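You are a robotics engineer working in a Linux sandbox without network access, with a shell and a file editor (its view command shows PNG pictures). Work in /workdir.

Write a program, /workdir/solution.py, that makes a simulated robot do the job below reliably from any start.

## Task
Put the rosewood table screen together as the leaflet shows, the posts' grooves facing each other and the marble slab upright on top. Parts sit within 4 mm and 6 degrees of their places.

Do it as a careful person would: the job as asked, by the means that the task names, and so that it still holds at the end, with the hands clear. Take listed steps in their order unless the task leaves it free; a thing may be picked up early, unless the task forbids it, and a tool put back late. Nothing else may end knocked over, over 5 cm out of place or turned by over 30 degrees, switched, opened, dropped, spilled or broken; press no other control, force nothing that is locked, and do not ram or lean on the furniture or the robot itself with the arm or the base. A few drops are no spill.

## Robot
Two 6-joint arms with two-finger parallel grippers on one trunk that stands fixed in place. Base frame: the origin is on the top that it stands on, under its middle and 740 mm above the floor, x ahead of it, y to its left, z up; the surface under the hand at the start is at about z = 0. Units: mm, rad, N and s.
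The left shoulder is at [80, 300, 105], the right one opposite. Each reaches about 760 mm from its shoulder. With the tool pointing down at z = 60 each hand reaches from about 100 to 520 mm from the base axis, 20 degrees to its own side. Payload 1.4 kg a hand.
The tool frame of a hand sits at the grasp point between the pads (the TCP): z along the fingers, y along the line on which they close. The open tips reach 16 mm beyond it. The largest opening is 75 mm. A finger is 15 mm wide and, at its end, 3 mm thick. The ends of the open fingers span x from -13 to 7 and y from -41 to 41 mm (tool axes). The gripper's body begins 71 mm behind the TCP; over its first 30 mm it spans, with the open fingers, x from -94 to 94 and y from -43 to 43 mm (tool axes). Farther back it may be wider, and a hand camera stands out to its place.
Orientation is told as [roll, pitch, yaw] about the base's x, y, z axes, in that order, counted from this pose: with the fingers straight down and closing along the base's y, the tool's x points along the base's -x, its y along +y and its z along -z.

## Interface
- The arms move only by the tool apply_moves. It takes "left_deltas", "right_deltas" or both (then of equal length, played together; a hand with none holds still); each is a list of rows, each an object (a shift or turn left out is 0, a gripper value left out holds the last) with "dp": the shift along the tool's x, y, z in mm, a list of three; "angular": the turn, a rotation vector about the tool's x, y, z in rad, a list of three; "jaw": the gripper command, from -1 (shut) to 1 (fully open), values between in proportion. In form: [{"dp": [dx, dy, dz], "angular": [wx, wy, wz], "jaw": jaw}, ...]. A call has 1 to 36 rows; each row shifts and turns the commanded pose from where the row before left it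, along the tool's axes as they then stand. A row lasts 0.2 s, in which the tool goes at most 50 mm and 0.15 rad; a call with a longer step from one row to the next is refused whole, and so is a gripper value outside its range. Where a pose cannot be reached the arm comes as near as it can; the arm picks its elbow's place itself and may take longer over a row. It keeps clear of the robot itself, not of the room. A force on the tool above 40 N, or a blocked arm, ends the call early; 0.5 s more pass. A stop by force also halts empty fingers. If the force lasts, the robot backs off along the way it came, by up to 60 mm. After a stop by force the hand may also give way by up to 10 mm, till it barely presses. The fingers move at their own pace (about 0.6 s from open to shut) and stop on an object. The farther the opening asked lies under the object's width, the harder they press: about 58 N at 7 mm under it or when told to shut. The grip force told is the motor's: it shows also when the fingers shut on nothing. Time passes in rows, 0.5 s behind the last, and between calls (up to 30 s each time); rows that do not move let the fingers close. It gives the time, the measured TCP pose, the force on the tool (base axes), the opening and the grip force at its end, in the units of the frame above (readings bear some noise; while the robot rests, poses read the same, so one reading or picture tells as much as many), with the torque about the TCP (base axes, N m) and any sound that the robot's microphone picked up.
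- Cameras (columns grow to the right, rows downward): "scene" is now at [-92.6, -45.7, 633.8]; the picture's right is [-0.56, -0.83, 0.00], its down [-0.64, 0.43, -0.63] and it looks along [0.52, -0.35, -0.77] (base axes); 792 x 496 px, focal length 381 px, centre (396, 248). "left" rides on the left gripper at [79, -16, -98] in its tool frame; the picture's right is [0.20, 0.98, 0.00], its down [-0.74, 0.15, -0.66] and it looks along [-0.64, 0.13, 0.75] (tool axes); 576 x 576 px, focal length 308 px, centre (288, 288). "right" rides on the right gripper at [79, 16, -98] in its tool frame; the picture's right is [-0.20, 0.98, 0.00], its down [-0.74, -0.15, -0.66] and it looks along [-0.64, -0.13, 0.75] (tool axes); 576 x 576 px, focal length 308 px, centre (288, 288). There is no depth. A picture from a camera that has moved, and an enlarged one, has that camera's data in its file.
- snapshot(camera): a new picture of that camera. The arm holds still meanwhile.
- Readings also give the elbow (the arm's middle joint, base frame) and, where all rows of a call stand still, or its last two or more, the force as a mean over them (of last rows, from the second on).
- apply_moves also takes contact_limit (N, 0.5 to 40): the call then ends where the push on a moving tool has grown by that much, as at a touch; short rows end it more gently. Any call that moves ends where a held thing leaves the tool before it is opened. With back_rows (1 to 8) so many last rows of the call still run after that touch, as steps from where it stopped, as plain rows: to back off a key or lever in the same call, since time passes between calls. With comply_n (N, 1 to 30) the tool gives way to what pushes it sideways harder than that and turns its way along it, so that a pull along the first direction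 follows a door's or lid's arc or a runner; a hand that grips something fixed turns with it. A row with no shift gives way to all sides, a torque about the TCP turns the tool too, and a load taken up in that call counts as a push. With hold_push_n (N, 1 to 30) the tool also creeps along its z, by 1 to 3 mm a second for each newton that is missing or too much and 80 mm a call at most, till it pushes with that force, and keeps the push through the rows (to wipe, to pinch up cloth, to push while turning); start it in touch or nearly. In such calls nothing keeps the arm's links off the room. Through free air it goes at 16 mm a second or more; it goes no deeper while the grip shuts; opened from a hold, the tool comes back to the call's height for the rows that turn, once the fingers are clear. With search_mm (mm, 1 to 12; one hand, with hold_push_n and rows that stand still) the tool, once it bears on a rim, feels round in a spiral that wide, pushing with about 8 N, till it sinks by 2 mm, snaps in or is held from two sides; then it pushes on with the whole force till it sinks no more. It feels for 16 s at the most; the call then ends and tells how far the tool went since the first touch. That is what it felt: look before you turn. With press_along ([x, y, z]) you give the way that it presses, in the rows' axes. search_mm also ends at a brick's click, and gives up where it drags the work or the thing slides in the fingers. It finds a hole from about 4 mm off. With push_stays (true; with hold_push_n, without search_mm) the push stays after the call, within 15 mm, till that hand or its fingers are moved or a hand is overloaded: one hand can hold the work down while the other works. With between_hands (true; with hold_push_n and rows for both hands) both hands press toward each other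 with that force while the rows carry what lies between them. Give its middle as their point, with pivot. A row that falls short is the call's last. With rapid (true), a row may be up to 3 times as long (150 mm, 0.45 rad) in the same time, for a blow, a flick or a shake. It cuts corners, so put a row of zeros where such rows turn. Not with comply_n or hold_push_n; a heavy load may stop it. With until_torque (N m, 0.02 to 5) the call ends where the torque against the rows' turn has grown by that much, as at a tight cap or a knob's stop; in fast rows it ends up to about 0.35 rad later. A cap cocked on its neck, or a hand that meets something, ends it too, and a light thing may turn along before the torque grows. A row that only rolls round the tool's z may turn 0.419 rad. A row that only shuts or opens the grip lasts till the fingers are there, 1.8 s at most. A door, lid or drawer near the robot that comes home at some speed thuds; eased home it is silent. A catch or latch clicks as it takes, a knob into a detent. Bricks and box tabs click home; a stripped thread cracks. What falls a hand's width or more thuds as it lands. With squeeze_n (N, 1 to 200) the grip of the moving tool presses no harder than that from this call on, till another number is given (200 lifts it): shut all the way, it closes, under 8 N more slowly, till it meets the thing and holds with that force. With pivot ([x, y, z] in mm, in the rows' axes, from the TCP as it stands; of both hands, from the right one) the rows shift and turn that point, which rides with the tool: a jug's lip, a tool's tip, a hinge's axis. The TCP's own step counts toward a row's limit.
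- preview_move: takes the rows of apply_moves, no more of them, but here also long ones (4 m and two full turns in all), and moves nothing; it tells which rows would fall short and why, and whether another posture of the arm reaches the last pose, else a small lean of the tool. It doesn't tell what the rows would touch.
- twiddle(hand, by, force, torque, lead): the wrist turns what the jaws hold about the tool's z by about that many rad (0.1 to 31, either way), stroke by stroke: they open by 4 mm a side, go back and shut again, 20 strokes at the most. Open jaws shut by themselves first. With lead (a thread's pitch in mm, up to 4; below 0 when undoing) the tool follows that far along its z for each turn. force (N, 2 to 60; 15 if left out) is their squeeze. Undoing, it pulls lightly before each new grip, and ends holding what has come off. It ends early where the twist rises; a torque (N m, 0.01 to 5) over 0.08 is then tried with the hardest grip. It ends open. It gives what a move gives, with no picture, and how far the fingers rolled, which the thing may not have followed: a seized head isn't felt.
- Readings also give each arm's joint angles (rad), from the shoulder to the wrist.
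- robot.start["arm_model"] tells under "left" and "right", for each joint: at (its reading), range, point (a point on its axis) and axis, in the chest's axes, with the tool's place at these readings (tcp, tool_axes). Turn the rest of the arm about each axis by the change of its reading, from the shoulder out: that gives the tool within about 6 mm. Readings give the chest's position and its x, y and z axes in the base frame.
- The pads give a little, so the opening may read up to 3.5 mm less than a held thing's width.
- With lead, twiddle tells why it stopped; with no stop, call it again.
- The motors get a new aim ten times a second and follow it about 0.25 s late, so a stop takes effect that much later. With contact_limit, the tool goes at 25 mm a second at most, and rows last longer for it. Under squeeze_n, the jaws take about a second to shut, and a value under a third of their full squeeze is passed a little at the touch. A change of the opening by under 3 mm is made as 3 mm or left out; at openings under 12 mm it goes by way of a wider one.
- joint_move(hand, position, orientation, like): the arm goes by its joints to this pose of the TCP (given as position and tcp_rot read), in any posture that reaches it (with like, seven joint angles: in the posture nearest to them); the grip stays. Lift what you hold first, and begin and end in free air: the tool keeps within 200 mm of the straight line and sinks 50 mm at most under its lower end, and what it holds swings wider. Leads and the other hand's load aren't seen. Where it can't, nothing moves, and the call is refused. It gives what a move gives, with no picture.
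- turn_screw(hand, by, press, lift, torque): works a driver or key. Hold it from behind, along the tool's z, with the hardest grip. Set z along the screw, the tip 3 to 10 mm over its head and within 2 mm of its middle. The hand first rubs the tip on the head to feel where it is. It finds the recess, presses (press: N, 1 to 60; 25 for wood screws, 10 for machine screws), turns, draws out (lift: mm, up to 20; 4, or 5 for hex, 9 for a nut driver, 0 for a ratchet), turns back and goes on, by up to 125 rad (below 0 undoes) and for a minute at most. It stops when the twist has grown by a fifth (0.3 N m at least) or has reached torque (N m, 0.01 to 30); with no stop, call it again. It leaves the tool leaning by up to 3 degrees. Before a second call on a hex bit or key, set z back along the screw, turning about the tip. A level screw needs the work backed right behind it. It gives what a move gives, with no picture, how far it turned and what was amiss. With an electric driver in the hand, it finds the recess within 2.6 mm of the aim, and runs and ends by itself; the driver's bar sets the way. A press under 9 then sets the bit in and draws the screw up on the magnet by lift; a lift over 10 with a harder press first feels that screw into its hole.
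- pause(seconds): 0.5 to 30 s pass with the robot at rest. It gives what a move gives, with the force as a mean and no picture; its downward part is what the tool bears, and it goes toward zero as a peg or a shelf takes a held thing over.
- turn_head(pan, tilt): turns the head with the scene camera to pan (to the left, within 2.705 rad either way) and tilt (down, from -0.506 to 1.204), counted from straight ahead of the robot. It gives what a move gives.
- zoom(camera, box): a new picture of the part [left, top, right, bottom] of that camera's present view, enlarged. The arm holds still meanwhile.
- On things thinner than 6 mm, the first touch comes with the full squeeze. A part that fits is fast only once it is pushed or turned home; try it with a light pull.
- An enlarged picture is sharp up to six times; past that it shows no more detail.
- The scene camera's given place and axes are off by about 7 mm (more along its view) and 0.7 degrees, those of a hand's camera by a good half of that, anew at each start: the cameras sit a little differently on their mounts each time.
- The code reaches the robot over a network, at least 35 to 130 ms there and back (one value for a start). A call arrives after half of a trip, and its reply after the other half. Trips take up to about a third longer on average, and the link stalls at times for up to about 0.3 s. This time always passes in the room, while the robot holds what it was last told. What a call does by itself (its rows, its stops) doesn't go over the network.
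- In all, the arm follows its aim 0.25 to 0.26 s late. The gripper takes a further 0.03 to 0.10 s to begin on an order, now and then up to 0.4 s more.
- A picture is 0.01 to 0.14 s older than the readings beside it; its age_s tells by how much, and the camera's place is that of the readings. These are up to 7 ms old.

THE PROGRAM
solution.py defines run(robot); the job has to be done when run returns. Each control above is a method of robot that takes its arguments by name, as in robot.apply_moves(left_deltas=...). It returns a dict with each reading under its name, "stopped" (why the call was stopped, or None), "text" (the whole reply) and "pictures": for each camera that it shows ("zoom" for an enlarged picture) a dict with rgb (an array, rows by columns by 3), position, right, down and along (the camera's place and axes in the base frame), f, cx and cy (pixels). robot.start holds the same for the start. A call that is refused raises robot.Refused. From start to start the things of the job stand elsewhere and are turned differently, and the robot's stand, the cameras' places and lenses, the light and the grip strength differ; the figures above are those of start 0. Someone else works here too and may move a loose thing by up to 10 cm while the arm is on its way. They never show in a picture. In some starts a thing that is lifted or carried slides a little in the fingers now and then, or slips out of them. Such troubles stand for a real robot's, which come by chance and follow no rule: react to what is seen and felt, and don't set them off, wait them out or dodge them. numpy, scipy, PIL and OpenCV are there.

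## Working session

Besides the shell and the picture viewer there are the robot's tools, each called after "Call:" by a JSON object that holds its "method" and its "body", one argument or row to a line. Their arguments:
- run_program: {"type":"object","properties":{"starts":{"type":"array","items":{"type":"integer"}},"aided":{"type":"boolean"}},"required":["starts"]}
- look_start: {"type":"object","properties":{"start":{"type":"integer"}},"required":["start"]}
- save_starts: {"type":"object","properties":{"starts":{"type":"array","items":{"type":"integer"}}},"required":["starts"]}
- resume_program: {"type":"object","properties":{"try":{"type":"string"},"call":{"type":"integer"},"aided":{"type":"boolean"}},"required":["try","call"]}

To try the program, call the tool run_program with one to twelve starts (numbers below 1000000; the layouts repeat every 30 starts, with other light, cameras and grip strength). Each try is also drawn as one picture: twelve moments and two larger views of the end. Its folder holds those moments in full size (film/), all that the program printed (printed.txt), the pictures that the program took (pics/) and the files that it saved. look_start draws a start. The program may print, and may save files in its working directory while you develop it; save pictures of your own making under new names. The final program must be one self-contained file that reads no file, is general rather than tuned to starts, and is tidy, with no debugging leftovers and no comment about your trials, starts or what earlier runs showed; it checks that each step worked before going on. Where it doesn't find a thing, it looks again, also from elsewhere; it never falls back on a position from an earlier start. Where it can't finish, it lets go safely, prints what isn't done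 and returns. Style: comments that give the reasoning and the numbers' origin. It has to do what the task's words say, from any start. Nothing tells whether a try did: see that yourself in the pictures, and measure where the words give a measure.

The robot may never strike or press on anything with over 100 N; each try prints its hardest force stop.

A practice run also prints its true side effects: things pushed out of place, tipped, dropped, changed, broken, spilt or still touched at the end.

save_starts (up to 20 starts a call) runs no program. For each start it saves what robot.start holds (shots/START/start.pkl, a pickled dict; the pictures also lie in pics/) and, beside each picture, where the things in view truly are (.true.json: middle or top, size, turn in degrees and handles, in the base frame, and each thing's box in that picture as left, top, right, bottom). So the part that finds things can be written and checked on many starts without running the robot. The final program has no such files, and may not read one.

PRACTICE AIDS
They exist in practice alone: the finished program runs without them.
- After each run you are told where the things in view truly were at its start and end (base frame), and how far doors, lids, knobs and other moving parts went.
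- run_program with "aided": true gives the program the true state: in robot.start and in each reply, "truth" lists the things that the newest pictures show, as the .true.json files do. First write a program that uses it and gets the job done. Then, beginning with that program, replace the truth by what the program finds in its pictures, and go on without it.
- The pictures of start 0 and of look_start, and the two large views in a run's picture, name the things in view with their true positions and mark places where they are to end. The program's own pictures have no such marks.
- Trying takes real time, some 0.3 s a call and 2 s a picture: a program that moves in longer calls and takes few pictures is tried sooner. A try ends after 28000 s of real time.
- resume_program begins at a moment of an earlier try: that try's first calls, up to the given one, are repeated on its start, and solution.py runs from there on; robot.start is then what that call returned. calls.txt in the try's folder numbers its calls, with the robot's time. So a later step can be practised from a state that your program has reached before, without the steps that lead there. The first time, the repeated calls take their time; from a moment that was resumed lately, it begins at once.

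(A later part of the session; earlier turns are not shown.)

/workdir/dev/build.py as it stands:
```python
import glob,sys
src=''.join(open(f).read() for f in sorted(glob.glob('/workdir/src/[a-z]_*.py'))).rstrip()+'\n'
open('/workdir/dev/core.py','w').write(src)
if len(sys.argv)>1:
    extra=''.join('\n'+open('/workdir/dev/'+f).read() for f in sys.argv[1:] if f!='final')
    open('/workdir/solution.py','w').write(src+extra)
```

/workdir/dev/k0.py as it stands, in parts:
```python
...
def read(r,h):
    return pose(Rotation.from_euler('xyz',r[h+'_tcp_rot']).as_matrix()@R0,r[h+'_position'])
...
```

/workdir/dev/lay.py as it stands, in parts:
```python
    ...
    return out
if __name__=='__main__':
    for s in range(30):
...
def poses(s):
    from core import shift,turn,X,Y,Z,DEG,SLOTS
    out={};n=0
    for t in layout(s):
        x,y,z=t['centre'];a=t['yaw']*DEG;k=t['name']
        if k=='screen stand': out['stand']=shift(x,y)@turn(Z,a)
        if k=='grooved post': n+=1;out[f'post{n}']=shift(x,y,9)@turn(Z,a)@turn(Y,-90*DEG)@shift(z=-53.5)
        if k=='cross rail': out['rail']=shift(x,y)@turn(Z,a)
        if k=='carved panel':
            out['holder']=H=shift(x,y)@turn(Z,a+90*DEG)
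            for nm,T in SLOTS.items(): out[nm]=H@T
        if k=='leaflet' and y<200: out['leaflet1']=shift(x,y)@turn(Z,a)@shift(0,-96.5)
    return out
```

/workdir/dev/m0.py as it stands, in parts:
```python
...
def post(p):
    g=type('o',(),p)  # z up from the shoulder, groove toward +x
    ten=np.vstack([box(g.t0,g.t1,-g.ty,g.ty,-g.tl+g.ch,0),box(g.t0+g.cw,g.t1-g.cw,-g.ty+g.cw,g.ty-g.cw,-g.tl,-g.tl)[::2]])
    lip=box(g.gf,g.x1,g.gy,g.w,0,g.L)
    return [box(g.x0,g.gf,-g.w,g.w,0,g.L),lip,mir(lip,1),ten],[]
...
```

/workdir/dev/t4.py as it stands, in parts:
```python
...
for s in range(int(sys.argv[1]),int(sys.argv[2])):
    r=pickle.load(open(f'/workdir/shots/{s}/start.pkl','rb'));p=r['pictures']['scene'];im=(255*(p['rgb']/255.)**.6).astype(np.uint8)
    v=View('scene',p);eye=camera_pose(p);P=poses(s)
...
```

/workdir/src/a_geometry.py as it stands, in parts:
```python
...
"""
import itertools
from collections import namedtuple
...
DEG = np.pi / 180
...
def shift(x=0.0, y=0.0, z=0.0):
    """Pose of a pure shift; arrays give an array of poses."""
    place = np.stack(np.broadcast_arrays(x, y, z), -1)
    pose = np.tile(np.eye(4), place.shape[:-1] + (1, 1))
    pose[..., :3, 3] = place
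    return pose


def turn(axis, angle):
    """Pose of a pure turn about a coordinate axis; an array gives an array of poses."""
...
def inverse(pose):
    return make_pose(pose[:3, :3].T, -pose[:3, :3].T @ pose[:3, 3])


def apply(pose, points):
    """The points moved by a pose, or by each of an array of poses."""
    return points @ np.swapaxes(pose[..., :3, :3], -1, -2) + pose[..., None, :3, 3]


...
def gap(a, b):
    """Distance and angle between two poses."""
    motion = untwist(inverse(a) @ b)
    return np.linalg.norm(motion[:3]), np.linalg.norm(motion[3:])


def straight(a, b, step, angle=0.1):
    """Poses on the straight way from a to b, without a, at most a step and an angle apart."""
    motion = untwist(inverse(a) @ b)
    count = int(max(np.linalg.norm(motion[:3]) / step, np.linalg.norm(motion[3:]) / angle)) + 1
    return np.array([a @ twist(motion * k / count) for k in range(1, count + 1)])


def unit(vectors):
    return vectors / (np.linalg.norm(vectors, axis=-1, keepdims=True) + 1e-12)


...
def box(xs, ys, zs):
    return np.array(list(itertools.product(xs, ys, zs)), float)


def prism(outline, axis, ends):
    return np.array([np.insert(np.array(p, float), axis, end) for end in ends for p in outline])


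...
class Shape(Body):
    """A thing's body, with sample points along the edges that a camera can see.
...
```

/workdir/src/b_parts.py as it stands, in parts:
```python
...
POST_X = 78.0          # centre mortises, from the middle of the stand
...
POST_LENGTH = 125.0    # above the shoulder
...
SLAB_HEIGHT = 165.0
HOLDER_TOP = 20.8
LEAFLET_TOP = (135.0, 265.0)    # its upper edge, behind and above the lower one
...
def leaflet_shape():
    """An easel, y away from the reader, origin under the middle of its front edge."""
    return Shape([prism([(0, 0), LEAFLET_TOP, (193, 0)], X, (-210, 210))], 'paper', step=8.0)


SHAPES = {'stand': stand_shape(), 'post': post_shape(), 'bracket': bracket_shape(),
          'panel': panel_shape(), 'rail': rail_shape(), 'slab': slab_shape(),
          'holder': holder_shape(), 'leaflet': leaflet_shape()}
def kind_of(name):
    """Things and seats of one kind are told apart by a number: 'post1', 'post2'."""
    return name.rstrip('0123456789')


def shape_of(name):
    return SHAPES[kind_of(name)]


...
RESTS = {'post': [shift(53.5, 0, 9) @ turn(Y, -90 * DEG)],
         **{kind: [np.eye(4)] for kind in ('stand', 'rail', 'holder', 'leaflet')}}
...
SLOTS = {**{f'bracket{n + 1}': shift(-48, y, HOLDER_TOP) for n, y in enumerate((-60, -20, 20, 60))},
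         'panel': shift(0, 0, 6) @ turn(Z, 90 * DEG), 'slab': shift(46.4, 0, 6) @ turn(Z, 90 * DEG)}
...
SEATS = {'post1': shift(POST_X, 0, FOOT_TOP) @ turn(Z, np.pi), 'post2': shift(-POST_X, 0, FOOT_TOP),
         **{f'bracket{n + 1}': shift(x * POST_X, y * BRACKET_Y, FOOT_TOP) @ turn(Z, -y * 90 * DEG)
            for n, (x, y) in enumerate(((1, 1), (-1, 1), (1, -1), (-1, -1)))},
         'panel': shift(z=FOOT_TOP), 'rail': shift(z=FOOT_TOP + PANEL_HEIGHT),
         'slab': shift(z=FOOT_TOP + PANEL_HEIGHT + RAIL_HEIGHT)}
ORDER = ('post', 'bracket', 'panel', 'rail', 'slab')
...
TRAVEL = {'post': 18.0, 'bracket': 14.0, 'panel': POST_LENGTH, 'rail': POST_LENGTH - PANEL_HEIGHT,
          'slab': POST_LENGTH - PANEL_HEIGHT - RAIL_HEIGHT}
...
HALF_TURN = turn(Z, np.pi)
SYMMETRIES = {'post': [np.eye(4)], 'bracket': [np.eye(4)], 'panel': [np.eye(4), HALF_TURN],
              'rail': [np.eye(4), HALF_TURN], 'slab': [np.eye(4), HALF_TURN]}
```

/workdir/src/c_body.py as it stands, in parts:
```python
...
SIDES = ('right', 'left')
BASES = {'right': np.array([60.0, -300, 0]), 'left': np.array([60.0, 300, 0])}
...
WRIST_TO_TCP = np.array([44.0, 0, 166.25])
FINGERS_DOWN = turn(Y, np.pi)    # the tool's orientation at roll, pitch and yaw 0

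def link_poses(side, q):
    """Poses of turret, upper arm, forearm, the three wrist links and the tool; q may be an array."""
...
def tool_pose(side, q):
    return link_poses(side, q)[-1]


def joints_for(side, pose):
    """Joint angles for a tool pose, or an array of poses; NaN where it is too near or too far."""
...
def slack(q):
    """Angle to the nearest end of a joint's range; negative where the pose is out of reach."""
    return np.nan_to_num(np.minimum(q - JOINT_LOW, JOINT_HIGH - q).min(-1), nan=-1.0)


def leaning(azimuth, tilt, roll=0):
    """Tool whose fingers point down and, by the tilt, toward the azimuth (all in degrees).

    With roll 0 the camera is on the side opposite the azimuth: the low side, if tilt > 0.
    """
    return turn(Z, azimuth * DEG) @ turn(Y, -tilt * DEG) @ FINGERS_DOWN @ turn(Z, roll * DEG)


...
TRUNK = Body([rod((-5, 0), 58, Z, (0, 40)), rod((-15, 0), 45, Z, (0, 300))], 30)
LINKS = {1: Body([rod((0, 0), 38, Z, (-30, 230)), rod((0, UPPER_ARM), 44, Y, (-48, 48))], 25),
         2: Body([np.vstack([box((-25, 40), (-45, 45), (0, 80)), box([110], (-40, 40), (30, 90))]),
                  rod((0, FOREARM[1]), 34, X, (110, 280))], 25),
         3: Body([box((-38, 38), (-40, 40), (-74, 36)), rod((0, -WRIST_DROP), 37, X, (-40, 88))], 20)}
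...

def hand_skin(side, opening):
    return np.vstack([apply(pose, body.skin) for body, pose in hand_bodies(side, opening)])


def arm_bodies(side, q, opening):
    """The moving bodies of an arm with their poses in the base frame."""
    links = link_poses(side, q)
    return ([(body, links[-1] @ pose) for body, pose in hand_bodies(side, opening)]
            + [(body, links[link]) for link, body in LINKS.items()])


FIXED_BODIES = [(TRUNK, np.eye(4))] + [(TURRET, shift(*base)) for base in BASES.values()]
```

View /tmp/a.png

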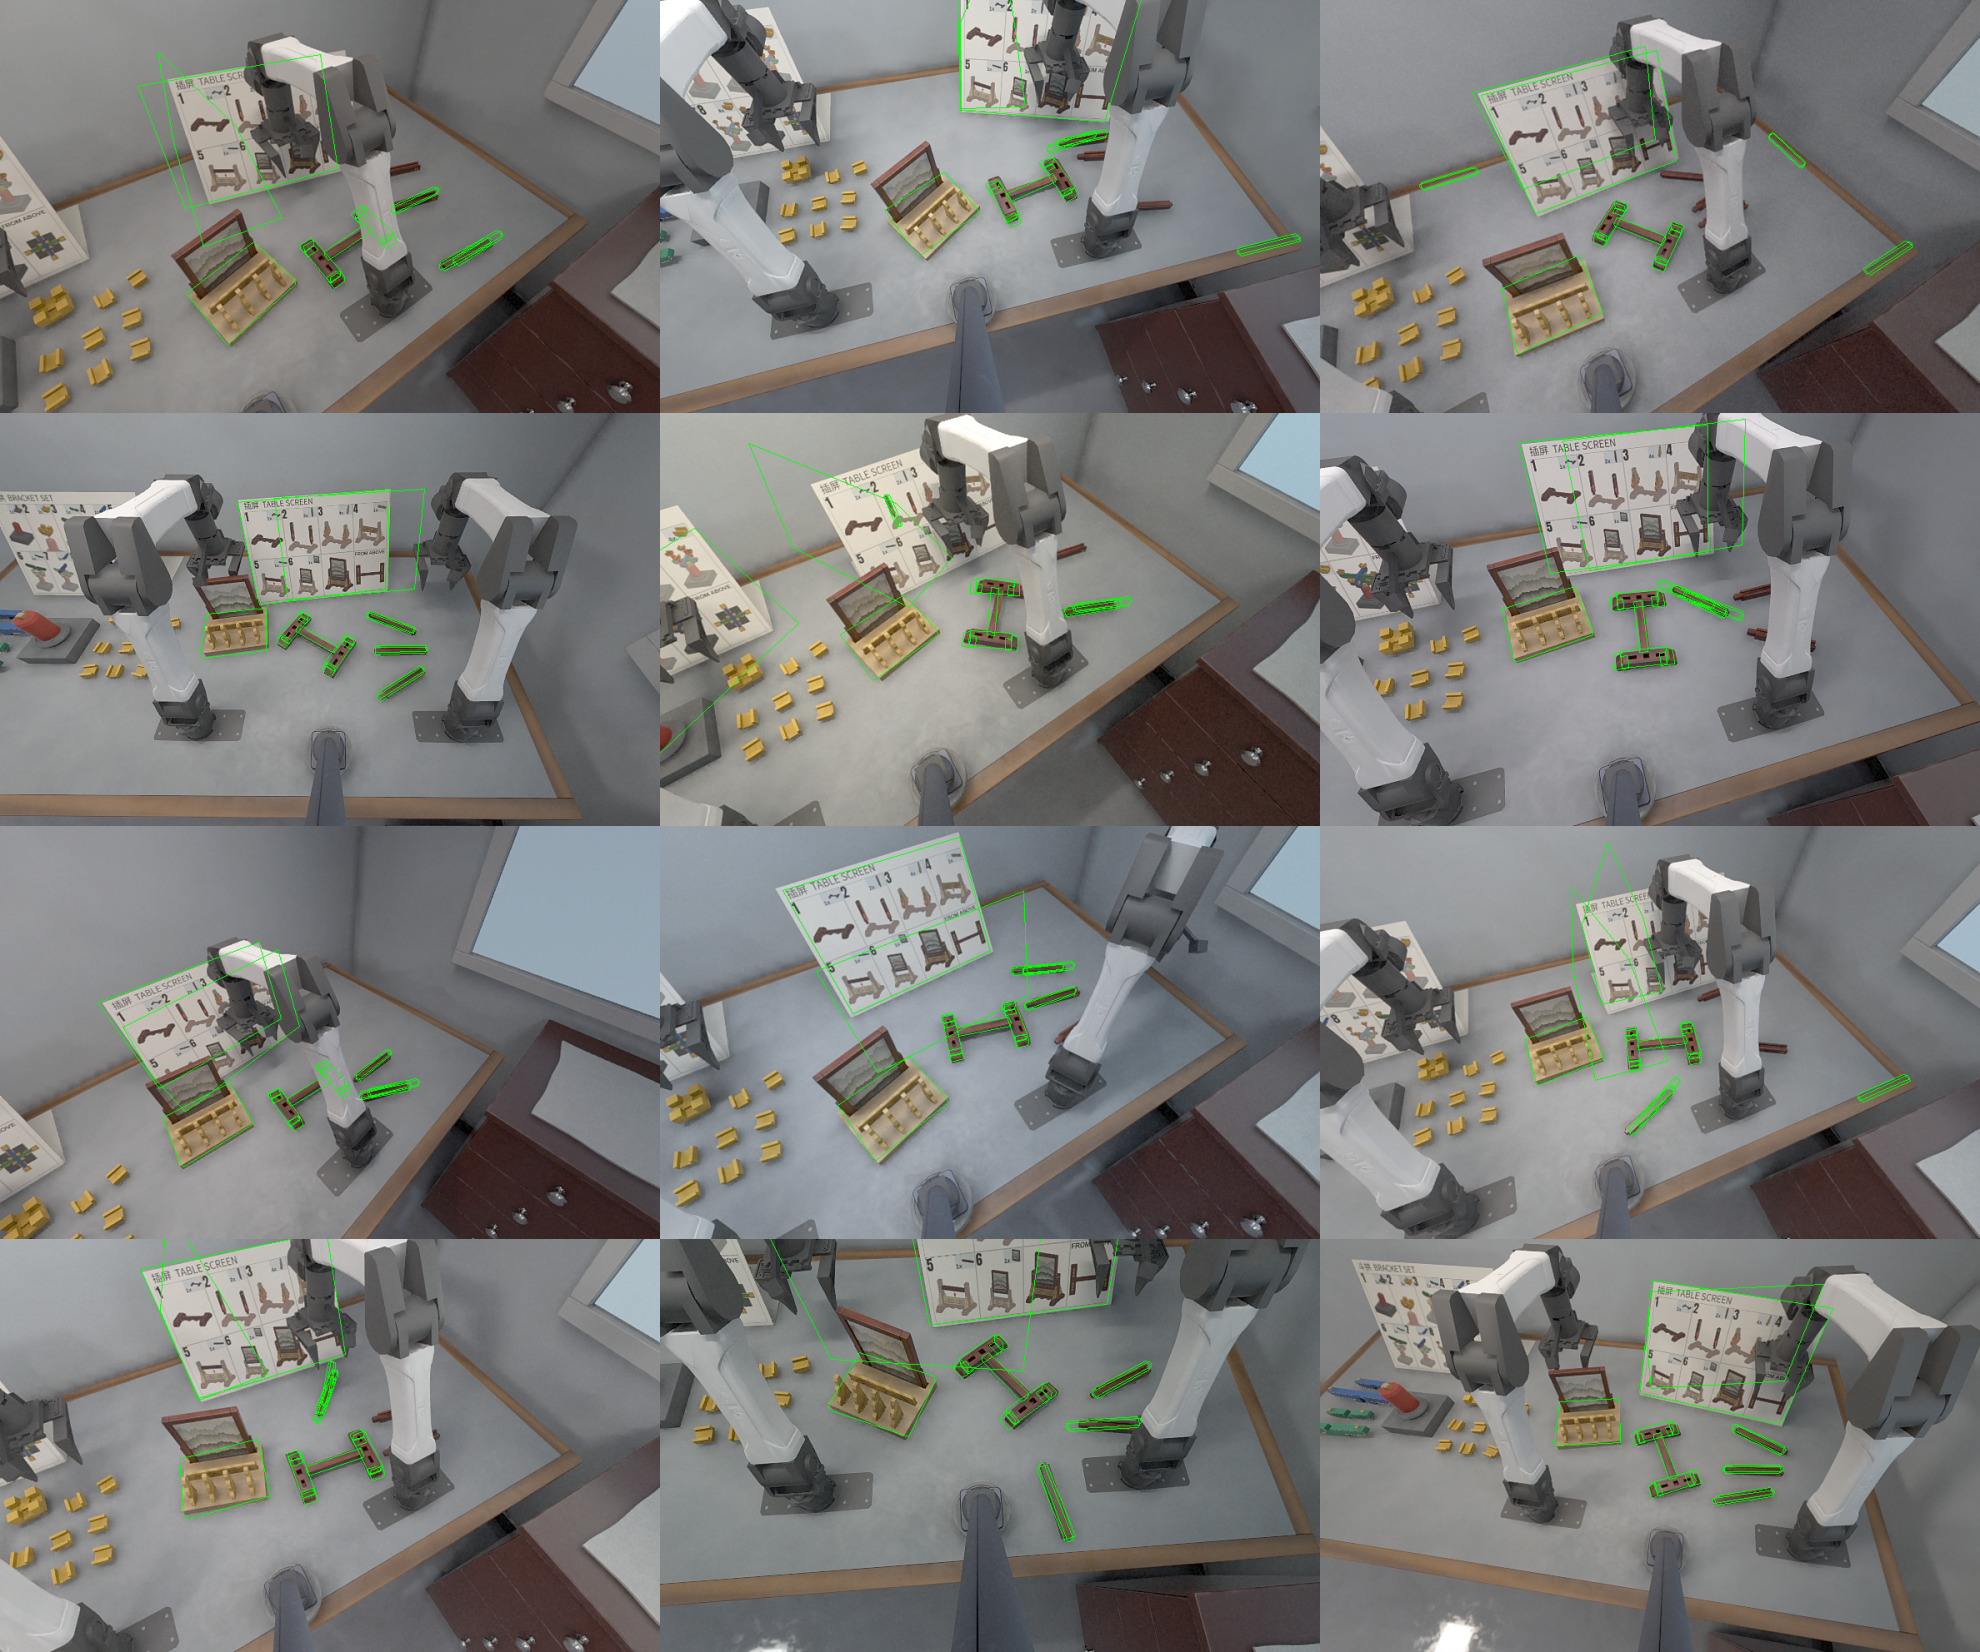

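```bash
cd /workdir/src; python - <<'E'
s=open('b_parts.py').read()
s=s.replace("""    return Shape([prism([(0, 0), LEAFLET_TOP, (193, 0)], X, (-210, 210))], 'paper', step=8.0)
""","""    ridge = [np.multiply(LEAFLET_TOP, k / 6) for k in range(7)] + [(193, 0)]
    slices = [np.unique(prism([a, b, (b[0], 0), (a[0], 0)], X, (-210, 210)), axis=0)
              for a, b in zip(ridge, ridge[1:])]
    return Shape(slices, 'paper', step=8.0)
""")
open('b_parts.py','w').write(s)
E
cat > f_grasps.py <<'E'
# ---------------------------------------------------------------------------------------------
# Ways to hold each part
# ---------------------------------------------------------------------------------------------

Grasp = namedtuple('Grasp', 'pose width cost')    # the tool's pose in the part's frame
FINGER_GAP = 7.5       # between each open finger and the part; the brackets stand 40 mm apart
TIP_HALF = 9.5         # half the width of a fingertip
TIP_CLEAR = 3.3        # left between a fingertip and what the part lies on


def grasp_at(tip, azimuth, tilt, width, cost=0.0, roll=0):
    """Grasp with the middle of the fingertips at this point of the part."""
    return Grasp(shift(*tip) @ leaning(azimuth, tilt, roll) @ shift(3.5, 0, -17), width, cost)


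def tip_height(floor, tilt):
    return floor + TIP_CLEAR + TIP_HALF * abs(np.sin(tilt * DEG))


def post_grasps():
    grasps = []
    for azimuth in (0, 90, 180, 270):
        half, width = (9, 20) if azimuth % 180 == 0 else (10, 18)
        # From the side: to raise a post that lies (the hand cannot be quite level over the
        # stand, hence the tilts below 90), or only to lay it down elsewhere.
        sides = [(tilt, z, 0, abs(z - 55) / 30) for tilt in (55, 63, 72) for z in (40, 55, 70, 85)]
        sides += [(tilt, 55, roll, 1.0) for tilt in (90, 110) for roll in (0, 180)] + [(70, 55, 180, 1.0)]
        for tilt, z, roll, cost in sides:
            tip = turn(Z, azimuth * DEG)[:3, :3] @ [-tip_height(-half, 90 - tilt), 0, z]
            grasps.append(grasp_at(tip, azimuth, tilt, width, cost, roll))
        # From above: to turn a post that stands.
        for tilt in (12, 24, 36, 48):
            tip = turn(Z, azimuth * DEG)[:3, :3] @ [tilt / 5, 0, POST_LENGTH - 26]
            grasps.append(grasp_at(tip, azimuth, tilt, width, 0.5))
    return grasps


def bracket_grasps():
    """The fingers have to stay off the post, which is 1 mm from the straight edge.

    Either their sloping back edge is toward it, with the hand tilted so that this edge is
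    upright, or their straight front edge is, with the camera above the post.
    """
    return ([grasp_at((x, 0, z), 0, tilt, 8, (8 - x) / 5)
             for tilt in (42, 48, 55) for x, z in ((8, 20), (8, 30), (3, 15))]
            + [grasp_at((4.5, 0, z), 180, tilt, 8, 0.5) for tilt in (-30, -20, -10, 0) for z in (20, 30)])


def bar_grasps(floor, width):
    """Panel and rail; held off the middle, the hand fits lower between the posts."""
    return [grasp_at((x, 0, tip_height(floor, tilt)), 0, tilt, width, abs(x) / 30)
            for tilt in (-15, 0, 8, 15, 22, 30, 40) for x in (-48, -36, -24, -12, 0)]


def stand_grasps():
    """By the beam while it is bare, or by the end of a foot."""
    beam = [grasp_at((0, 0, tip_height(5, tilt)), 0, tilt, 17.6) for tilt in (-15, 0, 20, 35)]
    feet = [grasp_at((x, -42, tip_height(1, tilt)), 90, tilt, 28, 2.0)
            for x in (-POST_X, POST_X) for tilt in (44, 52)]
    return beam + feet


def from_both_ends(grasps):
    return grasps + [grasp._replace(pose=HALF_TURN @ grasp.pose) for grasp in grasps]


GRASPS = {'post': post_grasps(), 'bracket': bracket_grasps(),
          'panel': from_both_ends(bar_grasps(HOLDER_TOP - SLOTS['panel'][2, 3], 8)),
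          'rail': from_both_ends(bar_grasps(0, 18)),
          # By the top of the frame, over its centre of mass; so high up the hand has to lean.
          'slab': from_both_ends([grasp_at((12, 0, SLAB_HEIGHT - 17), 0, tilt, 14) for tilt in (34, 42, 50, 58)]),
          'stand': from_both_ends(stand_grasps())}


E
cat > g_plan.py <<'E'
# ---------------------------------------------------------------------------------------------
# Planning.  Costs are on one scale, on which a move of the stand is about ten.
# ---------------------------------------------------------------------------------------------

TIGHT = 2.5            # least clearance of a hand that creeps, guided by a close look
ROOMY = 18.0           # clearance on the way: a moving arm trails its aim and cuts corners
HOVER = 8.0            # height over the mouth of a seat at which a part is lined up
LIFT_OUT = 20.0        # takes any part out of its slot or mortise, which are 14 to 18 deep
SLACK_NOW, SLACK_LATER = 0.07, 0.13    # rad to spare in the joints; readings are 0.04 off
WALL = 5000.0
RELAY_COST, TWIST_COST, TURN_COST, SHIFT_COST = 14.0, 8.0, 9.0, 15.0

# One pick and place.  `hand` is the tool's pose at the pick and `goal` the part's at the end, both
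# in the base frame; the part is let go `drop` above the goal, which lies in `seat`, if in any.
Move = namedtuple('Move', 'name side grasp hand goal seat drop')


def prisms_of(bodies):
    """Outline from above and height of each solid."""
    solids = [apply(pose, solid) for body, pose in bodies for solid in body.solids]
    return [(cv2.convexHull(solid[:, :2].astype(np.float32))[:, 0], solid[:, 2].max()) for solid in solids]


def bodies_of(scene, without=()):
    return [(shape_of(name), pose) for name, pose in scene.items() if name not in without]


class Space:
    """Obstacles as a relief with 1 mm cells.  Nothing here overhangs, so up is always free."""

    def __init__(self, prisms, limits=None):
        self.prisms, self.limits, self.reliefs = sorted(prisms, key=lambda p: p[1]), limits, {}
        outlines = np.vstack([outline for outline, _ in prisms]) if limits is None else limits
        self.origin = outlines.min(0) - 45
        self.size = (outlines.max(0) + 45 - self.origin).astype(int)

    def relief(self, margin):
        if margin not in self.reliefs:
            heights = np.full(self.size[::-1], -WALL if self.limits is None else WALL, np.float32)
            if self.limits is not None:
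                cv2.fillConvexPoly(heights, (self.limits - self.origin).astype(np.int32), -WALL)
            for outline, top in self.prisms:
                outline = np.round((outline - self.origin) * 8).astype(np.int32)
                cv2.fillConvexPoly(heights, outline, float(top + margin), shift=3)
                cv2.polylines(heights, [outline], True, float(top + margin), int(2 * margin), shift=3)
            self.reliefs[margin] = heights
        return self.reliefs[margin]

    def clear(self, points, margin, table=True):
        """Whether all points (along the last axis but one) keep the margin, also from the table."""
        x = np.clip(points[..., 0] + (0.5 - self.origin[0]), 0, self.size[0] - 1).astype(int)
        y = np.clip(points[..., 1] + (0.5 - self.origin[1]), 0, self.size[1] - 1).astype(int)
        heights = self.relief(margin)[y, x]
        return (points[..., 2] > (np.maximum(heights, margin) if table else heights)).all(-1)

    def fits(self, side, q, skin, margin, table=True):
        """Whether an arm with these points on its tool is in reach and clear, for each row of q."""
        good = slack(q) > 0.03
        links = link_poses(side, q[good])
        arm = np.concatenate([apply(links[link], LINKS[link].skin[::3]) for link in (2, 3)], 1)
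        good[good] = self.clear(apply(links[-1], skin), margin, table) & self.clear(arm, max(margin, ROOMY))
        return good

    def tightness(self, side, grasp, hand):
        """Cost of how near the hand, shut or open, comes to anything."""
        skin = apply(hand, np.vstack([hand_skin(side, grasp.width), open_skin(side, grasp)]))
        cost = np.inf
        for margin, then in ((TIGHT, 3.0), (4.0, 1.0), (6.5, 0.0)):
            if skin[:, 2].min() < TIGHT or not self.clear(skin, margin, table=False):
                break
            cost = then
        return cost

    def way_out(self, side, hand, skin):
        """The end of a short straight way from a tight spot into free air, or None."""
        back = -hand[:3, 2] * [1, 1, 0]
        level = [unit(back)] + [[np.cos(a), np.sin(a), 0] for a in np.arange(8) * np.pi / 4]
        ways = [[0, 0, 1]] + [unit(np.add(way, [0, 0, rise])) for rise in (1.5, 0.5, 0) for way in level]
        found = []
        for way in ways:
            steps = np.arange(1, 45)[:, None] * 4.0 * way
            poses = shift(*steps.T) @ hand
            q = joints_for(side, poses)
            for k in range(1, min([len(steps)] + [end for end, _ in found]), 2):
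                if slack(q[k]) < SLACK_NOW or not self.fits(side, q[k - 1:k + 1], skin, TIGHT - 0.5).all():
                    break
                if self.fits(side, q[k:k + 1], skin, ROOMY + 2)[0]:
                    found.append((k - 8, poses[k]))    # a later way has to be 30 mm shorter to win
                    break
        return found[-1][1] if found else None

    def route(self, side, start, goal, skin, margin):
        """Joint angles of the corners of a free way, or None."""
        ends = [start, goal]
        raised = [joints_for(side, shift(z=z) @ tool_pose(side, q)) for q in ends for z in (40, 90, 150)]
        reared = [q + share * (np.r_[q[0], PARKED[1:4], q[4:]] - q) for q in ends for share in (0.35, 0.7, 1)]
        nodes = ends + [q for q in raised + reared + [np.r_[q[0], PARKED[1:]] for q in ends] if slack(q) > 0.05]
        known = {}

        def free(i, j):
            if (i, j) not in known:
                way = joint_way(side, nodes[i], nodes[j], 12)
                known[i, j] = all(self.fits(side, way[k::4], skin, margin).all() for k in (2, 0, 1, 3))
            return known[i, j]

        def length(path):
            return sum(np.linalg.norm((nodes[a] - nodes[b]) * [1, 1, 1, 0.6, 0.5, 0.3]) + 0.1
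                       for a, b in zip(path, path[1:]))

        paths = [(0, *via, 1) for count in range(3) for via in itertools.permutations(range(2, len(nodes)), count)]
        for path in sorted(paths, key=length):
            if all(free(a, b) for a, b in zip(path, path[1:])):
                return [nodes[k] for k in path[1:]]
        return None


def open_skin(side, grasp):
    return hand_skin(side, grasp.width + 2 * FINGER_GAP)


def laden_skin(side, grasp, name):
    return np.vstack([hand_skin(side, grasp.width), apply(inverse(grasp.pose), shape_of(name).skin)])


def joint_way(side, start, goal, step, angle=0.12):
    """Joint angles from start (left out) to goal, so close that the tool keeps to step and angle."""
    tools = tool_pose(side, np.linspace(start, goal, 11))
    gaps = np.array([gap(a, b) for a, b in zip(tools, tools[1:])])
    return np.linspace(start, goal, int(10 * (gaps / [step, angle]).max()) + 2)[1:]


def strain(side, hands, rise, least):
    """Cost of reaching each of these tool poses and of rising from it; infinite if impossible."""
    spare = np.minimum(*(slack(joints_for(side, shift(z=z) @ hands)) for z in (0, rise)))
    far = np.linalg.norm(hands[..., :2, 3] - BASES[side][:2], axis=-1)
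    # Far out the arm is softer and less exact.  Keeping to one arm saves getting to know the other.
    cost = 20 * np.maximum(0.28 - spare, 0) + np.maximum(far - 420, 0) / 80 + 0.5 * (side == 'left')
    return np.where(spare > least, cost, np.inf)


def entry_of(name, goal, seat):
    """Where a part waits before it goes down; a bracket also keeps off its post."""
    kind = kind_of(name)
    travel = TRAVEL[kind] if seat else 0.0
    return shift(z=travel + HOVER) @ goal @ shift(x=-4.0 * (kind == 'bracket' and bool(seat)))


def open_seats(filled):
    """The seats that come next in the leaflet's order."""
    free = [seat for seat in SEATS if seat not in filled]
    return [seat for seat in free if kind_of(seat) == kind_of(free[0])]


class Planner:
    """Finds the next move for one state of the work.

    `scene` has the poses of all things; `standing` tells which part stands in which seat, and
    `filled` which of these seats are done (a post may stand in its mortise but face wrongly).
    """

    def __init__(self, room, scene, standing, filled):
        self.room, self.scene, self.standing, self.filled = room, scene, standing, filled
        self.assembly = ['stand', *standing.values()]
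        self.known = {}

    def space(self, side, without=()):
        key = ('space', side, frozenset(without))
        if key not in self.known:
            self.known[key] = self.room.space(side, bodies_of(self.scene, without))
        return self.known[key]

    def loose(self, kind):
        return [name for name in self.scene if kind_of(name) == kind and name not in self.assembly]

    def picks(self, name, gone=()):
        """{(side, grasp number): (cost, tool pose)} for taking a thing from where it is."""
        key = ('picks', name, frozenset(gone))
        if key not in self.known:
            found = self.known[key] = {}
            # The panel stands so near the slab that the hand has to lean away from the slab.
            leans = (0, 5, -5, 8, -8, 11, -11) if name == 'panel' else (0,)
            for side, (number, grasp) in itertools.product(SIDES, enumerate(GRASPS[kind_of(name)])):
                at = shift(*grasp.pose[:3, 3])
                hands = self.scene[name] @ at @ turn(X, np.array(leans) * DEG) @ inverse(at) @ grasp.pose
                for hand, lean, cost in zip(hands, leans, strain(side, hands, LIFT_OUT + 15, SLACK_NOW)):
                    if cost + abs(lean) / 2 < found.get((side, number), [np.inf])[0]:
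                        cost += abs(lean) / 2 + self.space(side, {name, *gone}).tightness(side, grasp, hand)
                        if cost < found.get((side, number), [np.inf])[0]:
                            found[side, number] = cost, hand
        return self.known[key]

    def holds(self, kind, pose, present, stands, keys, least):
        """{key: (cost for each pose of the stand, drop)} for holding a part at a pose on the stand."""
        frame = Space(prisms_of([(SHAPES['stand'], np.eye(4))] + bodies_of({seat: SEATS[seat] for seat in present})))
        later = [name for name in self.scene if kind_of(name) in ORDER[:ORDER.index(kind)]]
        found = {}
        for side, number in keys:
            grasp = GRASPS[kind][number]
            # Between the posts the hand cannot always follow a panel or rail right down.
            for drop in range(0, 37 if kind in ('panel', 'rail') else 1, 4):
                hand = shift(z=drop) @ pose @ grasp.pose
                if hand[2, 2] > 0.2 or np.isinf(tight := frame.tightness(side, grasp, hand)):
                    continue
                hands = stands @ hand
                cost = strain(side, hands, TRAVEL[kind] + HOVER + 14 - drop, least)
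                good = np.isfinite(cost)
                good[good] = self.space(side, self.assembly + later).fits(
                    side, joints_for(side, hands[good]), open_skin(side, grasp)[::23], 8.0, table=False)
                found[side, number] = np.where(good, cost + tight + grasp.cost + drop / 6, np.inf), drop
                break
        return found

    def ways_to_fill(self, seat, name, present, stands, least):
        """Options (cost for each pose of the stand, key, pose on the stand, drop) for a seat."""
        kind = kind_of(seat)
        earlier = [other for other in self.scene if kind_of(other) in ORDER[:ORDER.index(kind)]]
        gone = [] if seat in open_seats(self.filled) else earlier
        firsts = {key: cost for key, (cost, _) in self.picks(name, gone).items()}
        if kind in RESTS and name not in self.assembly and firsts:
            # What lies awkwardly on the table can first be laid down otherwise.
            for side, (number, grasp) in itertools.product(SIDES, enumerate(GRASPS[kind])):
                if apply(self.scene[name] @ grasp.pose, open_skin(side, grasp))[:, 2].min() > TIGHT:
                    firsts.setdefault((side, number), RELAY_COST)
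        poses = [(SEATS[seat] @ symmetry, 0.0) for symmetry in SYMMETRIES[kind]]
        if kind == 'post' and name not in self.assembly:
            # A hand that has raised a post is on its groove's side, where the other post may be.
            # The tenon is square, so the post can be set in facing sideways and turned afterwards.
            tops = [(side, n) for side in SIDES for n, grasp in enumerate(GRASPS[kind]) if grasp.pose[2, 3] > 105]
            right = self.holds(kind, SEATS[seat], present, stands, tops, least)
            for wrong in SEATS[seat] @ turn(Z, np.array([90, -90]) * DEG):
                twists = [cost + right[key][0] for key, (cost, _) in
                          self.holds(kind, wrong, present, stands, right, least).items()]
                if twists:
                    poses.append((wrong, TWIST_COST + np.min(twists, 0)))
        return [(firsts[key] + cost + extra, key, pose, drop) for pose, extra in poses
                for key, (cost, drop) in self.holds(kind, pose, present, stands, firsts, least).items()]

    def passable(self, move):
        """Whether the hand gets in and out at both ends of a move."""
        name, side, grasp = move[:3]
        before, during = self.space(side), self.space(side, [name])
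        after = self.room.space(side, bodies_of({**self.scene, name: move.goal}))
        laden = laden_skin(side, grasp, name)
        ends = ((before, move.hand, open_skin(side, grasp)),
                (during, shift(z=LIFT_OUT + 2) @ move.hand, laden),
                (during, entry_of(name, move.goal, move.seat) @ grasp.pose, laden),
                (after, shift(z=move.drop) @ move.goal @ grasp.pose, open_skin(side, grasp)))
        return all(space.way_out(side, hand, skin) is not None for space, hand, skin in ends)

    def part_move(self, avoid=()):
        """(cost, move) that brings a next part toward its seat with the stand where it is."""
        stand, options = self.scene['stand'], []
        begun = [seat for seat in self.standing if seat not in self.filled]
        for seat in begun or open_seats(self.filled):
            present = [other for other in self.standing if other != seat]
            for name in [self.standing[seat]] if begun else self.loose(kind_of(seat)):
                options += [(cost[0] + 4 * list(avoid).count((name, key)), name, key, stand @ pose, seat, drop)
                            for cost, key, pose, drop in self.ways_to_fill(seat, name, present, stand[None], SLACK_NOW)]
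        for cost, name, key, goal, seat, drop in sorted(options, key=lambda option: option[0])[:25]:
            if np.isinf(cost):
                break
            if key not in self.picks(name):
                move = self.relay(name, key)
            else:
                move = Move(name, key[0], GRASPS[kind_of(name)][key[1]], self.picks(name)[key][1], goal, seat, drop)
                move = move if self.passable(move) else None
            if move:
                return cost, move
        return np.inf, None

    def relay(self, name, wanted):
        """A move that lays a thing where the wanted grasp can take it, or None."""
        kind, pose = kind_of(name), self.scene[name]
        centre = (pose @ [*shape_of(name).centre, 1]) * [1, 1, 0, 0]
        spots = self.room.spots(30, 15)
        poses = spots @ shift(*-centre[:3]) @ pose
        good = self.space(wanted[0], [name]).clear(apply(poses, shape_of(name).skin[::7]), 25, table=False)
        poses = poses[good & self.room.on_top(apply(poses, shape_of(name).corners))]

        def cost_at(side, number):
            grasp = GRASPS[kind][number]
            cost = strain(side, poses @ grasp.pose, LIFT_OUT + 15, SLACK_LATER)
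            good = np.isfinite(cost)
            good[good] = self.space(side, [name]).fits(
                side, joints_for(side, poses[good] @ grasp.pose), open_skin(side, grasp)[::23], 10.0, table=False)
            return np.where(good, cost + grasp.cost, np.inf)

        then = cost_at(*wanted) + np.linalg.norm(poses[:, :2, 3] - pose[:2, 3], axis=1) / 100
        options = [(cost + cost_at(*key) + then, key, hand) for key, (cost, hand) in self.picks(name).items()]
        for cost, key, hand in sorted(options, key=lambda option: option[0].min(initial=np.inf))[:4]:
            if np.isfinite(cost.min(initial=np.inf)):
                move = Move(name, key[0], GRASPS[kind][key[1]], hand, poses[cost.argmin()], None, 0)
                if self.passable(move):
                    return move
        return None

    def stand_prospects(self):
        """Poses for the stand (its present one first) and the cost of the rest of the job there."""
        spots = self.room.spots(20, 15)
        space, skin = self.space(None, self.assembly), SHAPES['stand'].skin[::9]
        free = space.clear(apply(spots, skin), 12.0, table=False) & self.room.on_top(apply(spots, skin))
        free = free.reshape(-1, 360 // 15)
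        stands = np.concatenate([self.scene['stand'][None], spots[free.ravel()]])
        place = np.nonzero(free)[0]
        cramped = 8.0 * (1 - free.mean(1)) ** 0.3    # where it cannot turn all the way round
        tables, values = {}, {}

        def table(seat, filled):
            kind = kind_of(seat)
            present = tuple(sorted(s for s in filled if kind_of(s) != 'bracket' or kind != 'bracket'))
            if (seat, present) not in tables:
                names = [self.standing[seat]] if seat in self.standing else self.loose(kind)
                costs = [np.min([option[0] for option in self.ways_to_fill(seat, name, present, stands, SLACK_LATER)]
                                + [np.full(len(stands), np.inf)], 0) for name in names[::max(len(names) - 1, 1)]]
                # Any of the loose parts may be the one left for this seat.
                tables[seat, present] = np.mean(costs, 0)
            return tables[seat, present]

        def with_moves(value):
            turned = np.full(len(free), np.inf)
            np.minimum.at(turned, place, value[1:])
            turned = np.r_[np.inf, (turned + cramped)[place] + TURN_COST]
            far = np.linalg.norm(stands[:, :2, 3] - stands[value.argmin(), :2, 3], axis=1)
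            return np.minimum(np.minimum(value, turned), value.min() + SHIFT_COST + far / 20)

        def value(filled):
            if len(filled) == len(SEATS):
                return np.zeros(len(stands))
            if filled not in values:
                begun = [seat for seat in self.standing if seat not in filled]
                # A step that seems impossible everywhere must not blind the choice for the others.
                values[filled] = np.min([table(seat, filled) + np.minimum(with_moves(value(filled | {seat})), 500)
                                         for seat in begun or open_seats(filled)], 0)
            return values[filled]

        return stands, value(frozenset(self.filled))

    def stand_move(self, goal):
        """The first of at most three moves that bring the stand to the goal, or None."""
        start = self.scene['stand']
        way = np.concatenate([start[None], straight(start, goal, 10, 0.05)])
        load = np.vstack([apply(inverse(start) @ self.scene[name], shape_of(name).skin[::3]) for name in self.assembly])
        space = self.space(None, self.assembly)
        lifts = [z for z in ((0,) if self.standing else (0, 35))
                 if space.clear(apply(shift(z=z) @ way[2:], load), 4.0, table=False).all()]
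        if not lifts:
            return None
        frame = Space(prisms_of(bodies_of({seat: SEATS[seat] for seat in self.standing}) or [(TRUNK, shift(500))]))
        legs = []
        for side, grasp in itertools.product(SIDES, GRASPS['stand']):
            if lifts[0] and grasp.cost:
                continue
            hands = way @ grasp.pose
            cost = strain(side, hands, max(lifts[0], 20), SLACK_NOW + 0.03) + frame.tightness(side, grasp, grasp.pose)
            good = np.isfinite(cost)
            good[good] = self.space(side, self.assembly).fits(
                side, joints_for(side, shift(z=lifts[0]) @ hands[good]), open_skin(side, grasp)[::3], 5.0, table=False)
            legs.append((side, grasp, cost, np.append(good, False)))
        at, first = 0, None
        for _ in range(1 if lifts[0] else 3):
            ends = [at + good[at:].argmin() - 1 for _, _, _, good in legs]
            best = max(range(len(legs)), key=lambda k: (ends[k], -legs[k][1].cost - legs[k][2][at:ends[k] + 1].max(initial=0)))
            if ends[best] <= at:
                return None
            side, grasp, at = *legs[best][:2], ends[best]
            first = first or Move('stand', side, grasp, start @ grasp.pose, way[at], None, lifts[0])
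            if at == len(way) - 1:
                moved = self.moved_to(first.goal)
                ends = ((self, first.hand), (moved, first.goal @ first.grasp.pose))
                skin = open_skin(first.side, first.grasp)
                if all(state.space(first.side).way_out(first.side, hand, skin) is not None for state, hand in ends):
                    return first
                return None
        return None

    def moved_to(self, stand):
        """The planner for the same state with the stand elsewhere."""
        change = stand @ inverse(self.scene['stand'])
        scene = {name: change @ pose if name in self.assembly else pose for name, pose in self.scene.items()}
        return Planner(self.room, scene, self.standing, self.filled)

    def next_move(self, settled, avoid):
        """The best move now.  While the stand is `settled`, it is moved only if it has to be."""
        cost, move = self.part_move(avoid)
        if move and settled:
            return move
        stands, values = self.stand_prospects()
        here = self.scene['stand']
        # While it is bare, the stand is the same after half a turn.
        offsets = inverse(here) @ stands
        angles = np.abs(np.arctan2(offsets[:, 1, 0], offsets[:, 0, 0]))
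        if not self.standing:
            stands = np.where((angles > np.pi / 2)[:, None, None], stands @ HALF_TURN, stands)
            angles = np.minimum(angles, np.pi - angles)
        distances = np.linalg.norm(offsets[:, :2, 3], axis=1)
        totals = values + np.r_[0, np.full(len(values) - 1, TURN_COST)] + angles + distances / (25 if self.standing else 80)
        tried = []
        for k in np.argsort(totals):
            if k == 0 and move or np.isinf(totals[k]) or len(tried) > 40:
                break
            if k and all(gap(stands[k], other)[0] > 25 or gap(stands[k], other)[1] > 0.2 for other in tried):
                tried.append(stands[k])
                first = self.stand_move(stands[k])
                if first and self.moved_to(stands[k]).part_move(avoid)[1]:
                    return first
        return move


def grown(points, margin):
    """Outline from above of the points, with a margin round it."""
    ring = margin * np.array([[np.cos(a), np.sin(a)] for a in np.arange(16) * np.pi / 8])
    return cv2.convexHull((points[:, None, :2] + ring).reshape(-1, 2).astype(np.float32))[:, 0]


class Room:
    """What is not part of the job: the robot's fixed parts, the resting arm, clutter and walls."""

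    def __init__(self, parked, first_reach):
        self.parked, self.first_reach = parked, first_reach
        self.clutter, self.top, self.limits = [], None, None

    def bound(self, scene):
        """Table and room are convex, so all is safe that lies between things known to be safe."""
        points = [apply(pose, shape_of(name).corners) for name, pose in scene.items() if kind_of(name) != 'leaflet']
        points += [apply(pose, box((-210, 210), [0], [0])) for name, pose in scene.items() if kind_of(name) == 'leaflet']
        points = np.vstack(points + list(BASES.values()))
        # The things lie well inside the table's rim, and the walls stand beyond that.
        self.top = grown(points, 45)
        self.limits = grown(np.vstack([grown(points, 170), grown(self.first_reach, 30)]), 0)

    def on_top(self, points):
        sides = np.roll(self.top, -1, 0) - self.top
        normals = sides[:, ::-1] * [-1, 1]
        return (points[..., :2] @ normals.T >= (self.top * normals).sum(1)).all((-1, -2))

    def spots(self, step, degrees):
        """A grid of poses on the table, all turns of one place together."""
        places = np.mgrid[100:560:step, -640:640:step].reshape(2, -1).T
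        places = places[self.on_top(places[:, None])]
        return (shift(*places.T)[:, None] @ turn(Z, np.arange(0, 360, degrees) * DEG)).reshape(-1, 4, 4)

    def space(self, side, bodies):
        """The space for this arm, or for a thing on the table (side None)."""
        resting = [piece for other in SIDES if side not in (None, other)
                   for piece in arm_bodies(other, self.parked[other], 75)]
        return Space(prisms_of(bodies + resting + FIXED_BODIES) + self.clutter, self.limits)


E
python - <<'E'
s=open('/workdir/src/c_body.py').read()
s=s.replace("FINGERS_DOWN =","PARKED = np.array([0, -0.35, 1.4, 1.4, 0, 0])    # drawn in, with the hand 300 mm up\nFINGERS_DOWN =",1)
s=s.replace("def hand_skin(side","@functools.lru_cache(None)\ndef hand_skin(side")
open('/workdir/src/c_body.py','w').write(s)
s=open('/workdir/src/a_geometry.py').read()
s=s.replace("import itertools","import functools\nimport itertools")
open('/workdir/src/a_geometry.py','w').write(s)
E
cd ../dev; python build.py; cat > t5.py <<'E'
import time,sys
from core import *
import k0,pickle;from lay import *
def world(s):
    r=pickle.load(open(f'/workdir/shots/{s}/start.pkl','rb'));P=poses(s)
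    if 'post2' not in P: P['post2']=shift(280,-430,0)@turn(Z,1.5)@RESTS['post'][0]
    if 'leaflet1' not in P:
        c=P['stand'][:2,3];P['leaflet1']=shift({19:385,7:500,16:480,12:450,22:440}.get(s,470),c[1])@turn(Z,-np.pi/2)
    q={h:joints_for(h,k0.read(r,h)) for h in SIDES};parked={h:np.r_[q[h][0],PARKED[1:]] for h in SIDES}
    reach=np.vstack([apply(T,b.corners) for h in SIDES for qq in (q[h],parked[h]) for b,T in arm_bodies(h,qq,75)])
    room=Room(parked,reach);room.bound(P)
    H=P['holder'];y0=H[1,3]+170
    if s!=27: room.clutter=[(np.array([[220,y0],[440,y0],[440,y0+180],[220,y0+180.]]),45)]
    return P,room
def desc(m):
    g=m.grasp.pose;h=m.goal@g;return f"{m.name}:{m.side[0]}"+(f">({m.goal[0,3]:.0f},{m.goal[1,3]:.0f},{np.degrees(np.arctan2(m.goal[1,0],m.goal[0,0])):.0f})" if not m.seat else '')+f"t{np.degrees(np.arccos(-h[2,2])):.0f}"+(f"d{m.drop}" if m.drop else '')
if __name__=='__main__':
  for s in map(int,sys.argv[1:]):
    P,room=world(s);standing={};filled=set();out=[];t=time.time();settled=False
    for it in range(22):
        if len(filled)==9: break
        pl=Planner(room,P,standing,filled);m=pl.next_move(settled,[])
        if m is None: out.append('STUCK');break
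        out.append(desc(m));settled=True
        if m.name=='stand': P=pl.moved_to(m.goal).scene
        else:
            P={**P,m.name:m.goal}
            if m.seat:
                standing[m.seat]=m.name;L=inverse(P['stand'])@m.goal
                if min(gap(L,SEATS[m.seat]@y)[1] for y in SYMMETRIES[kind_of(m.name)])<.1: filled.add(m.seat)
    print(s,'%.0fs'%(time.time()-t),' '.join(out).replace('bracket','b').replace('post','p'),flush=True)
E
python t5.py 0 3 8
```

```text
0 15s stand:r>(240,-340,105)t15 p1:rt72 stand:r>(240,-340,65)t20 p2:rt72 p2:rt36 b1:rt55 STUCK
3 14s p2:rt55 p1:r>(55,-158,-148)t18 p1:lt63 p1:lt36 b1:lt55 STUCK
8 24s p1:rt63 stand:r>(279,-200,129)t20 p2:r>(393,-382,64)t20 p2:rt55 p2:rt36 b1:rt55 stand:r>(280,-200,135)t44 b2:lt55 stand:r>(300,-200,165)t44 b3:rt55 stand:l>(300,-200,-148)t44 b4:lt55 STUCK
```

```bash
cd /workdir/dev; cat > t6.py <<'E'
from t5 import *
s=int(sys.argv[1]);P,room=world(s)
pl=Planner(room,P,{},set())
for n in ['bracket1','bracket2','bracket3','bracket4','panel','rail','slab']:
    gone=[k for k in P if kind_of(k) in ORDER[:ORDER.index(kind_of(n))]]
    print(n,' '.join(f'{k[0][0]}{k[1]}:{v[0]:.1f}' for k,v in pl.picks(n,gone).items()))
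for kind,seat,pres in (('bracket','bracket1',['post1','post2']),('panel','panel',list(SEATS)[:6]),('rail','rail',list(SEATS)[:7]),('slab','slab',list(SEATS)[:8])):
    frame = Space(prisms_of([(SHAPES['stand'], np.eye(4))] + bodies_of({s: SEATS[s] for s in pres})))
    o=[]
    for n,g in enumerate(GRASPS[kind][:35]):
        r=[(d,t) for d in range(0,60,4) if np.isfinite(t:=frame.tightness('right',g,shift(z=d)@SEATS[seat]@g.pose))]
        o.append(f'{n}:{r[0][0]}/{r[0][1]:.0f}' if r else f'{n}:-')
    print(kind,' '.join(o))
E
python t6.py 8;python t6.py 0 | head -7
```

```text
bracket1 r0:0.0 r1:0.0 r2:0.0 r3:0.0 r4:0.0 r5:0.0 r6:0.0 r7:0.0 r8:0.0 l0:0.5 l1:0.5 l2:0.5 l3:0.5 l4:0.5 l5:0.5 l6:0.5 l7:0.5 l8:0.5 l9:4.1 l10:4.1
bracket2 r0:0.0 r1:0.0 r2:0.0 r3:0.0 r4:0.0 r5:0.0 r6:0.0 r7:0.0 r8:0.0 l0:0.5 l1:0.5 l2:0.5 l3:0.5 l4:0.5 l5:0.5 l6:0.5 l7:0.5 l8:0.5
bracket3 r0:0.2 r1:0.2 r2:0.1 r3:0.2 r4:0.2 r5:0.1 r6:0.2 r7:0.2 r8:0.1 l0:0.5 l1:0.5 l2:0.5 l3:0.5 l4:0.5 l5:0.5 l6:0.5 l7:0.5 l8:0.5
bracket4 r0:0.6 r1:0.6 r2:0.6 r3:0.6 r4:0.6 r5:0.6 r6:0.6 r7:0.6 r8:0.6 r9:4.1 r10:4.1 r11:4.8 r12:4.8 l0:0.5 l1:0.5 l2:0.5 l3:0.5 l4:0.5 l5:0.5 l6:0.5 l7:0.5 l8:0.5
panel 
rail r35:0.0 r36:0.0 r37:0.0 r38:0.0 r39:3.0 r40:0.0 r41:0.0 r42:0.0 r43:0.0 r44:0.0 r45:0.0 r46:0.0 r47:0.0 r48:0.0 r49:0.0 r50:0.0 r51:0.0 r52:0.0 r53:0.0 r54:0.0 r55:0.0 r56:0.0 r57:0.0 r58:0.0 r59:0.0 r60:0.0 r61:0.0 r62:0.0 r63:0.0 r64:0.0 r65:0.0 r66:0.0 r67:0.0 r68:0.0 r69:0.0 l5:0.5 l6:0.5 l7:0.5 l8:0.9 l9:1.7 l10:1.5 l11:1.5 l12:0.5 l13:0.5 l14:0.5 l15:0.5 l16:0.5 l17:1.5 l18:0.5 l19:0.5 l20:0.5 l21:0.5 l22:1.5 l23:1.5 l24:0.5 l25:0.5 l26:0.5 l27:1.5 l28:0.5 l29:0.5
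slab r1:0.8 r2:0.8 r3:0.8 l4:2.4 l5:0.6 l6:0.5 l7:0.5
bracket 0:- 1:- 2:40/3 3:16/3 4:4/3 5:0/1 6:0/1 7:0/1 8:0/0 9:0/1 10:0/1 11:0/1 12:0/1 13:0/1 14:0/1 15:0/1 16:0/1
panel 0:36/3 1:- 2:- 3:- 4:- 5:0/0 6:0/0 7:44/1 8:52/3 9:- 10:52/3 11:0/0 12:0/1 13:32/3 14:44/3 15:- 16:36/3 17:0/3 18:4/3 19:28/1 20:- 21:- 22:28/1 23:4/3 24:12/3 25:- 26:- 27:52/3 28:32/1 29:16/1 30:- 31:- 32:- 33:56/3 34:40/3
rail 0:12/3 1:44/3 2:48/3 3:52/1 4:56/1 5:0/1 6:0/1 7:20/3 8:28/3 9:36/1 10:28/3 11:0/1 12:0/1 13:8/3 14:20/3 15:48/3 16:12/3 17:0/1 18:0/1 19:4/1 20:- 21:36/1 22:4/1 23:0/1 24:0/1 25:- 26:48/3 27:28/3 28:8/1 29:0/1 30:- 31:56/3 32:44/3 33:32/3 34:16/3
slab 0:0/0 1:0/0 2:0/0 3:0/0 4:0/0 5:0/0 6:0/0 7:0/0
bracket1 r0:0.0 r1:0.0 r2:0.0 r3:0.0 r4:0.0 r5:0.0 r6:0.0 r7:0.0 r8:0.2
bracket2 r0:0.0 r1:0.0 r2:0.0 r3:0.0 r4:0.0 r5:0.0 r6:0.0 r7:0.0 r8:0.0 l0:3.3 l1:4.1 l2:3.2 l3:4.1 l5:4.0 l9:2.2 l10:2.9 l11:2.0 l12:2.8 l13:5.2 l14:4.0
bracket3 r0:0.0 r1:0.0 r2:0.0 r3:0.0 r4:0.0 r5:0.0 r6:0.0 r7:0.0 r8:0.0 r9:3.0 r10:3.0 l0:1.7 l1:2.4 l2:1.6 l3:2.5 l4:3.2 l5:2.4 l6:3.9 l7:4.6 l8:3.9 l9:0.5 l10:1.2 l11:0.5 l12:1.1 l13:3.5 l14:2.2
bracket4 r0:0.0 r1:0.0 r2:1.0 r4:1.0 r9:1.9 r10:1.9 r11:3.5 r12:3.5 l0:0.7 l1:1.5 l2:0.6 l3:1.6 l4:2.3 l5:1.7 l6:3.8 l7:3.8 l8:4.2 l9:0.5 l10:0.5 l11:0.5 l12:0.5 l13:1.5 l14:1.5
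panel 
rail r0:0.0 r1:0.0 r2:0.0 r3:0.0 r4:0.1 r5:0.0 r6:0.0 r7:0.0 r8:0.0 r9:0.0 r10:0.0 r11:0.0 r12:0.0 r13:0.0 r14:0.0 r16:0.0 r17:0.0 r18:0.0 r19:0.0 r22:0.0 r23:0.0 r24:0.0 r28:0.0 r29:0.0 r34:0.9
slab r0:1.5 r1:0.0 r2:0.0 r3:0.0 l4:0.5 l5:0.5 l6:0.5 l7:0.5
```

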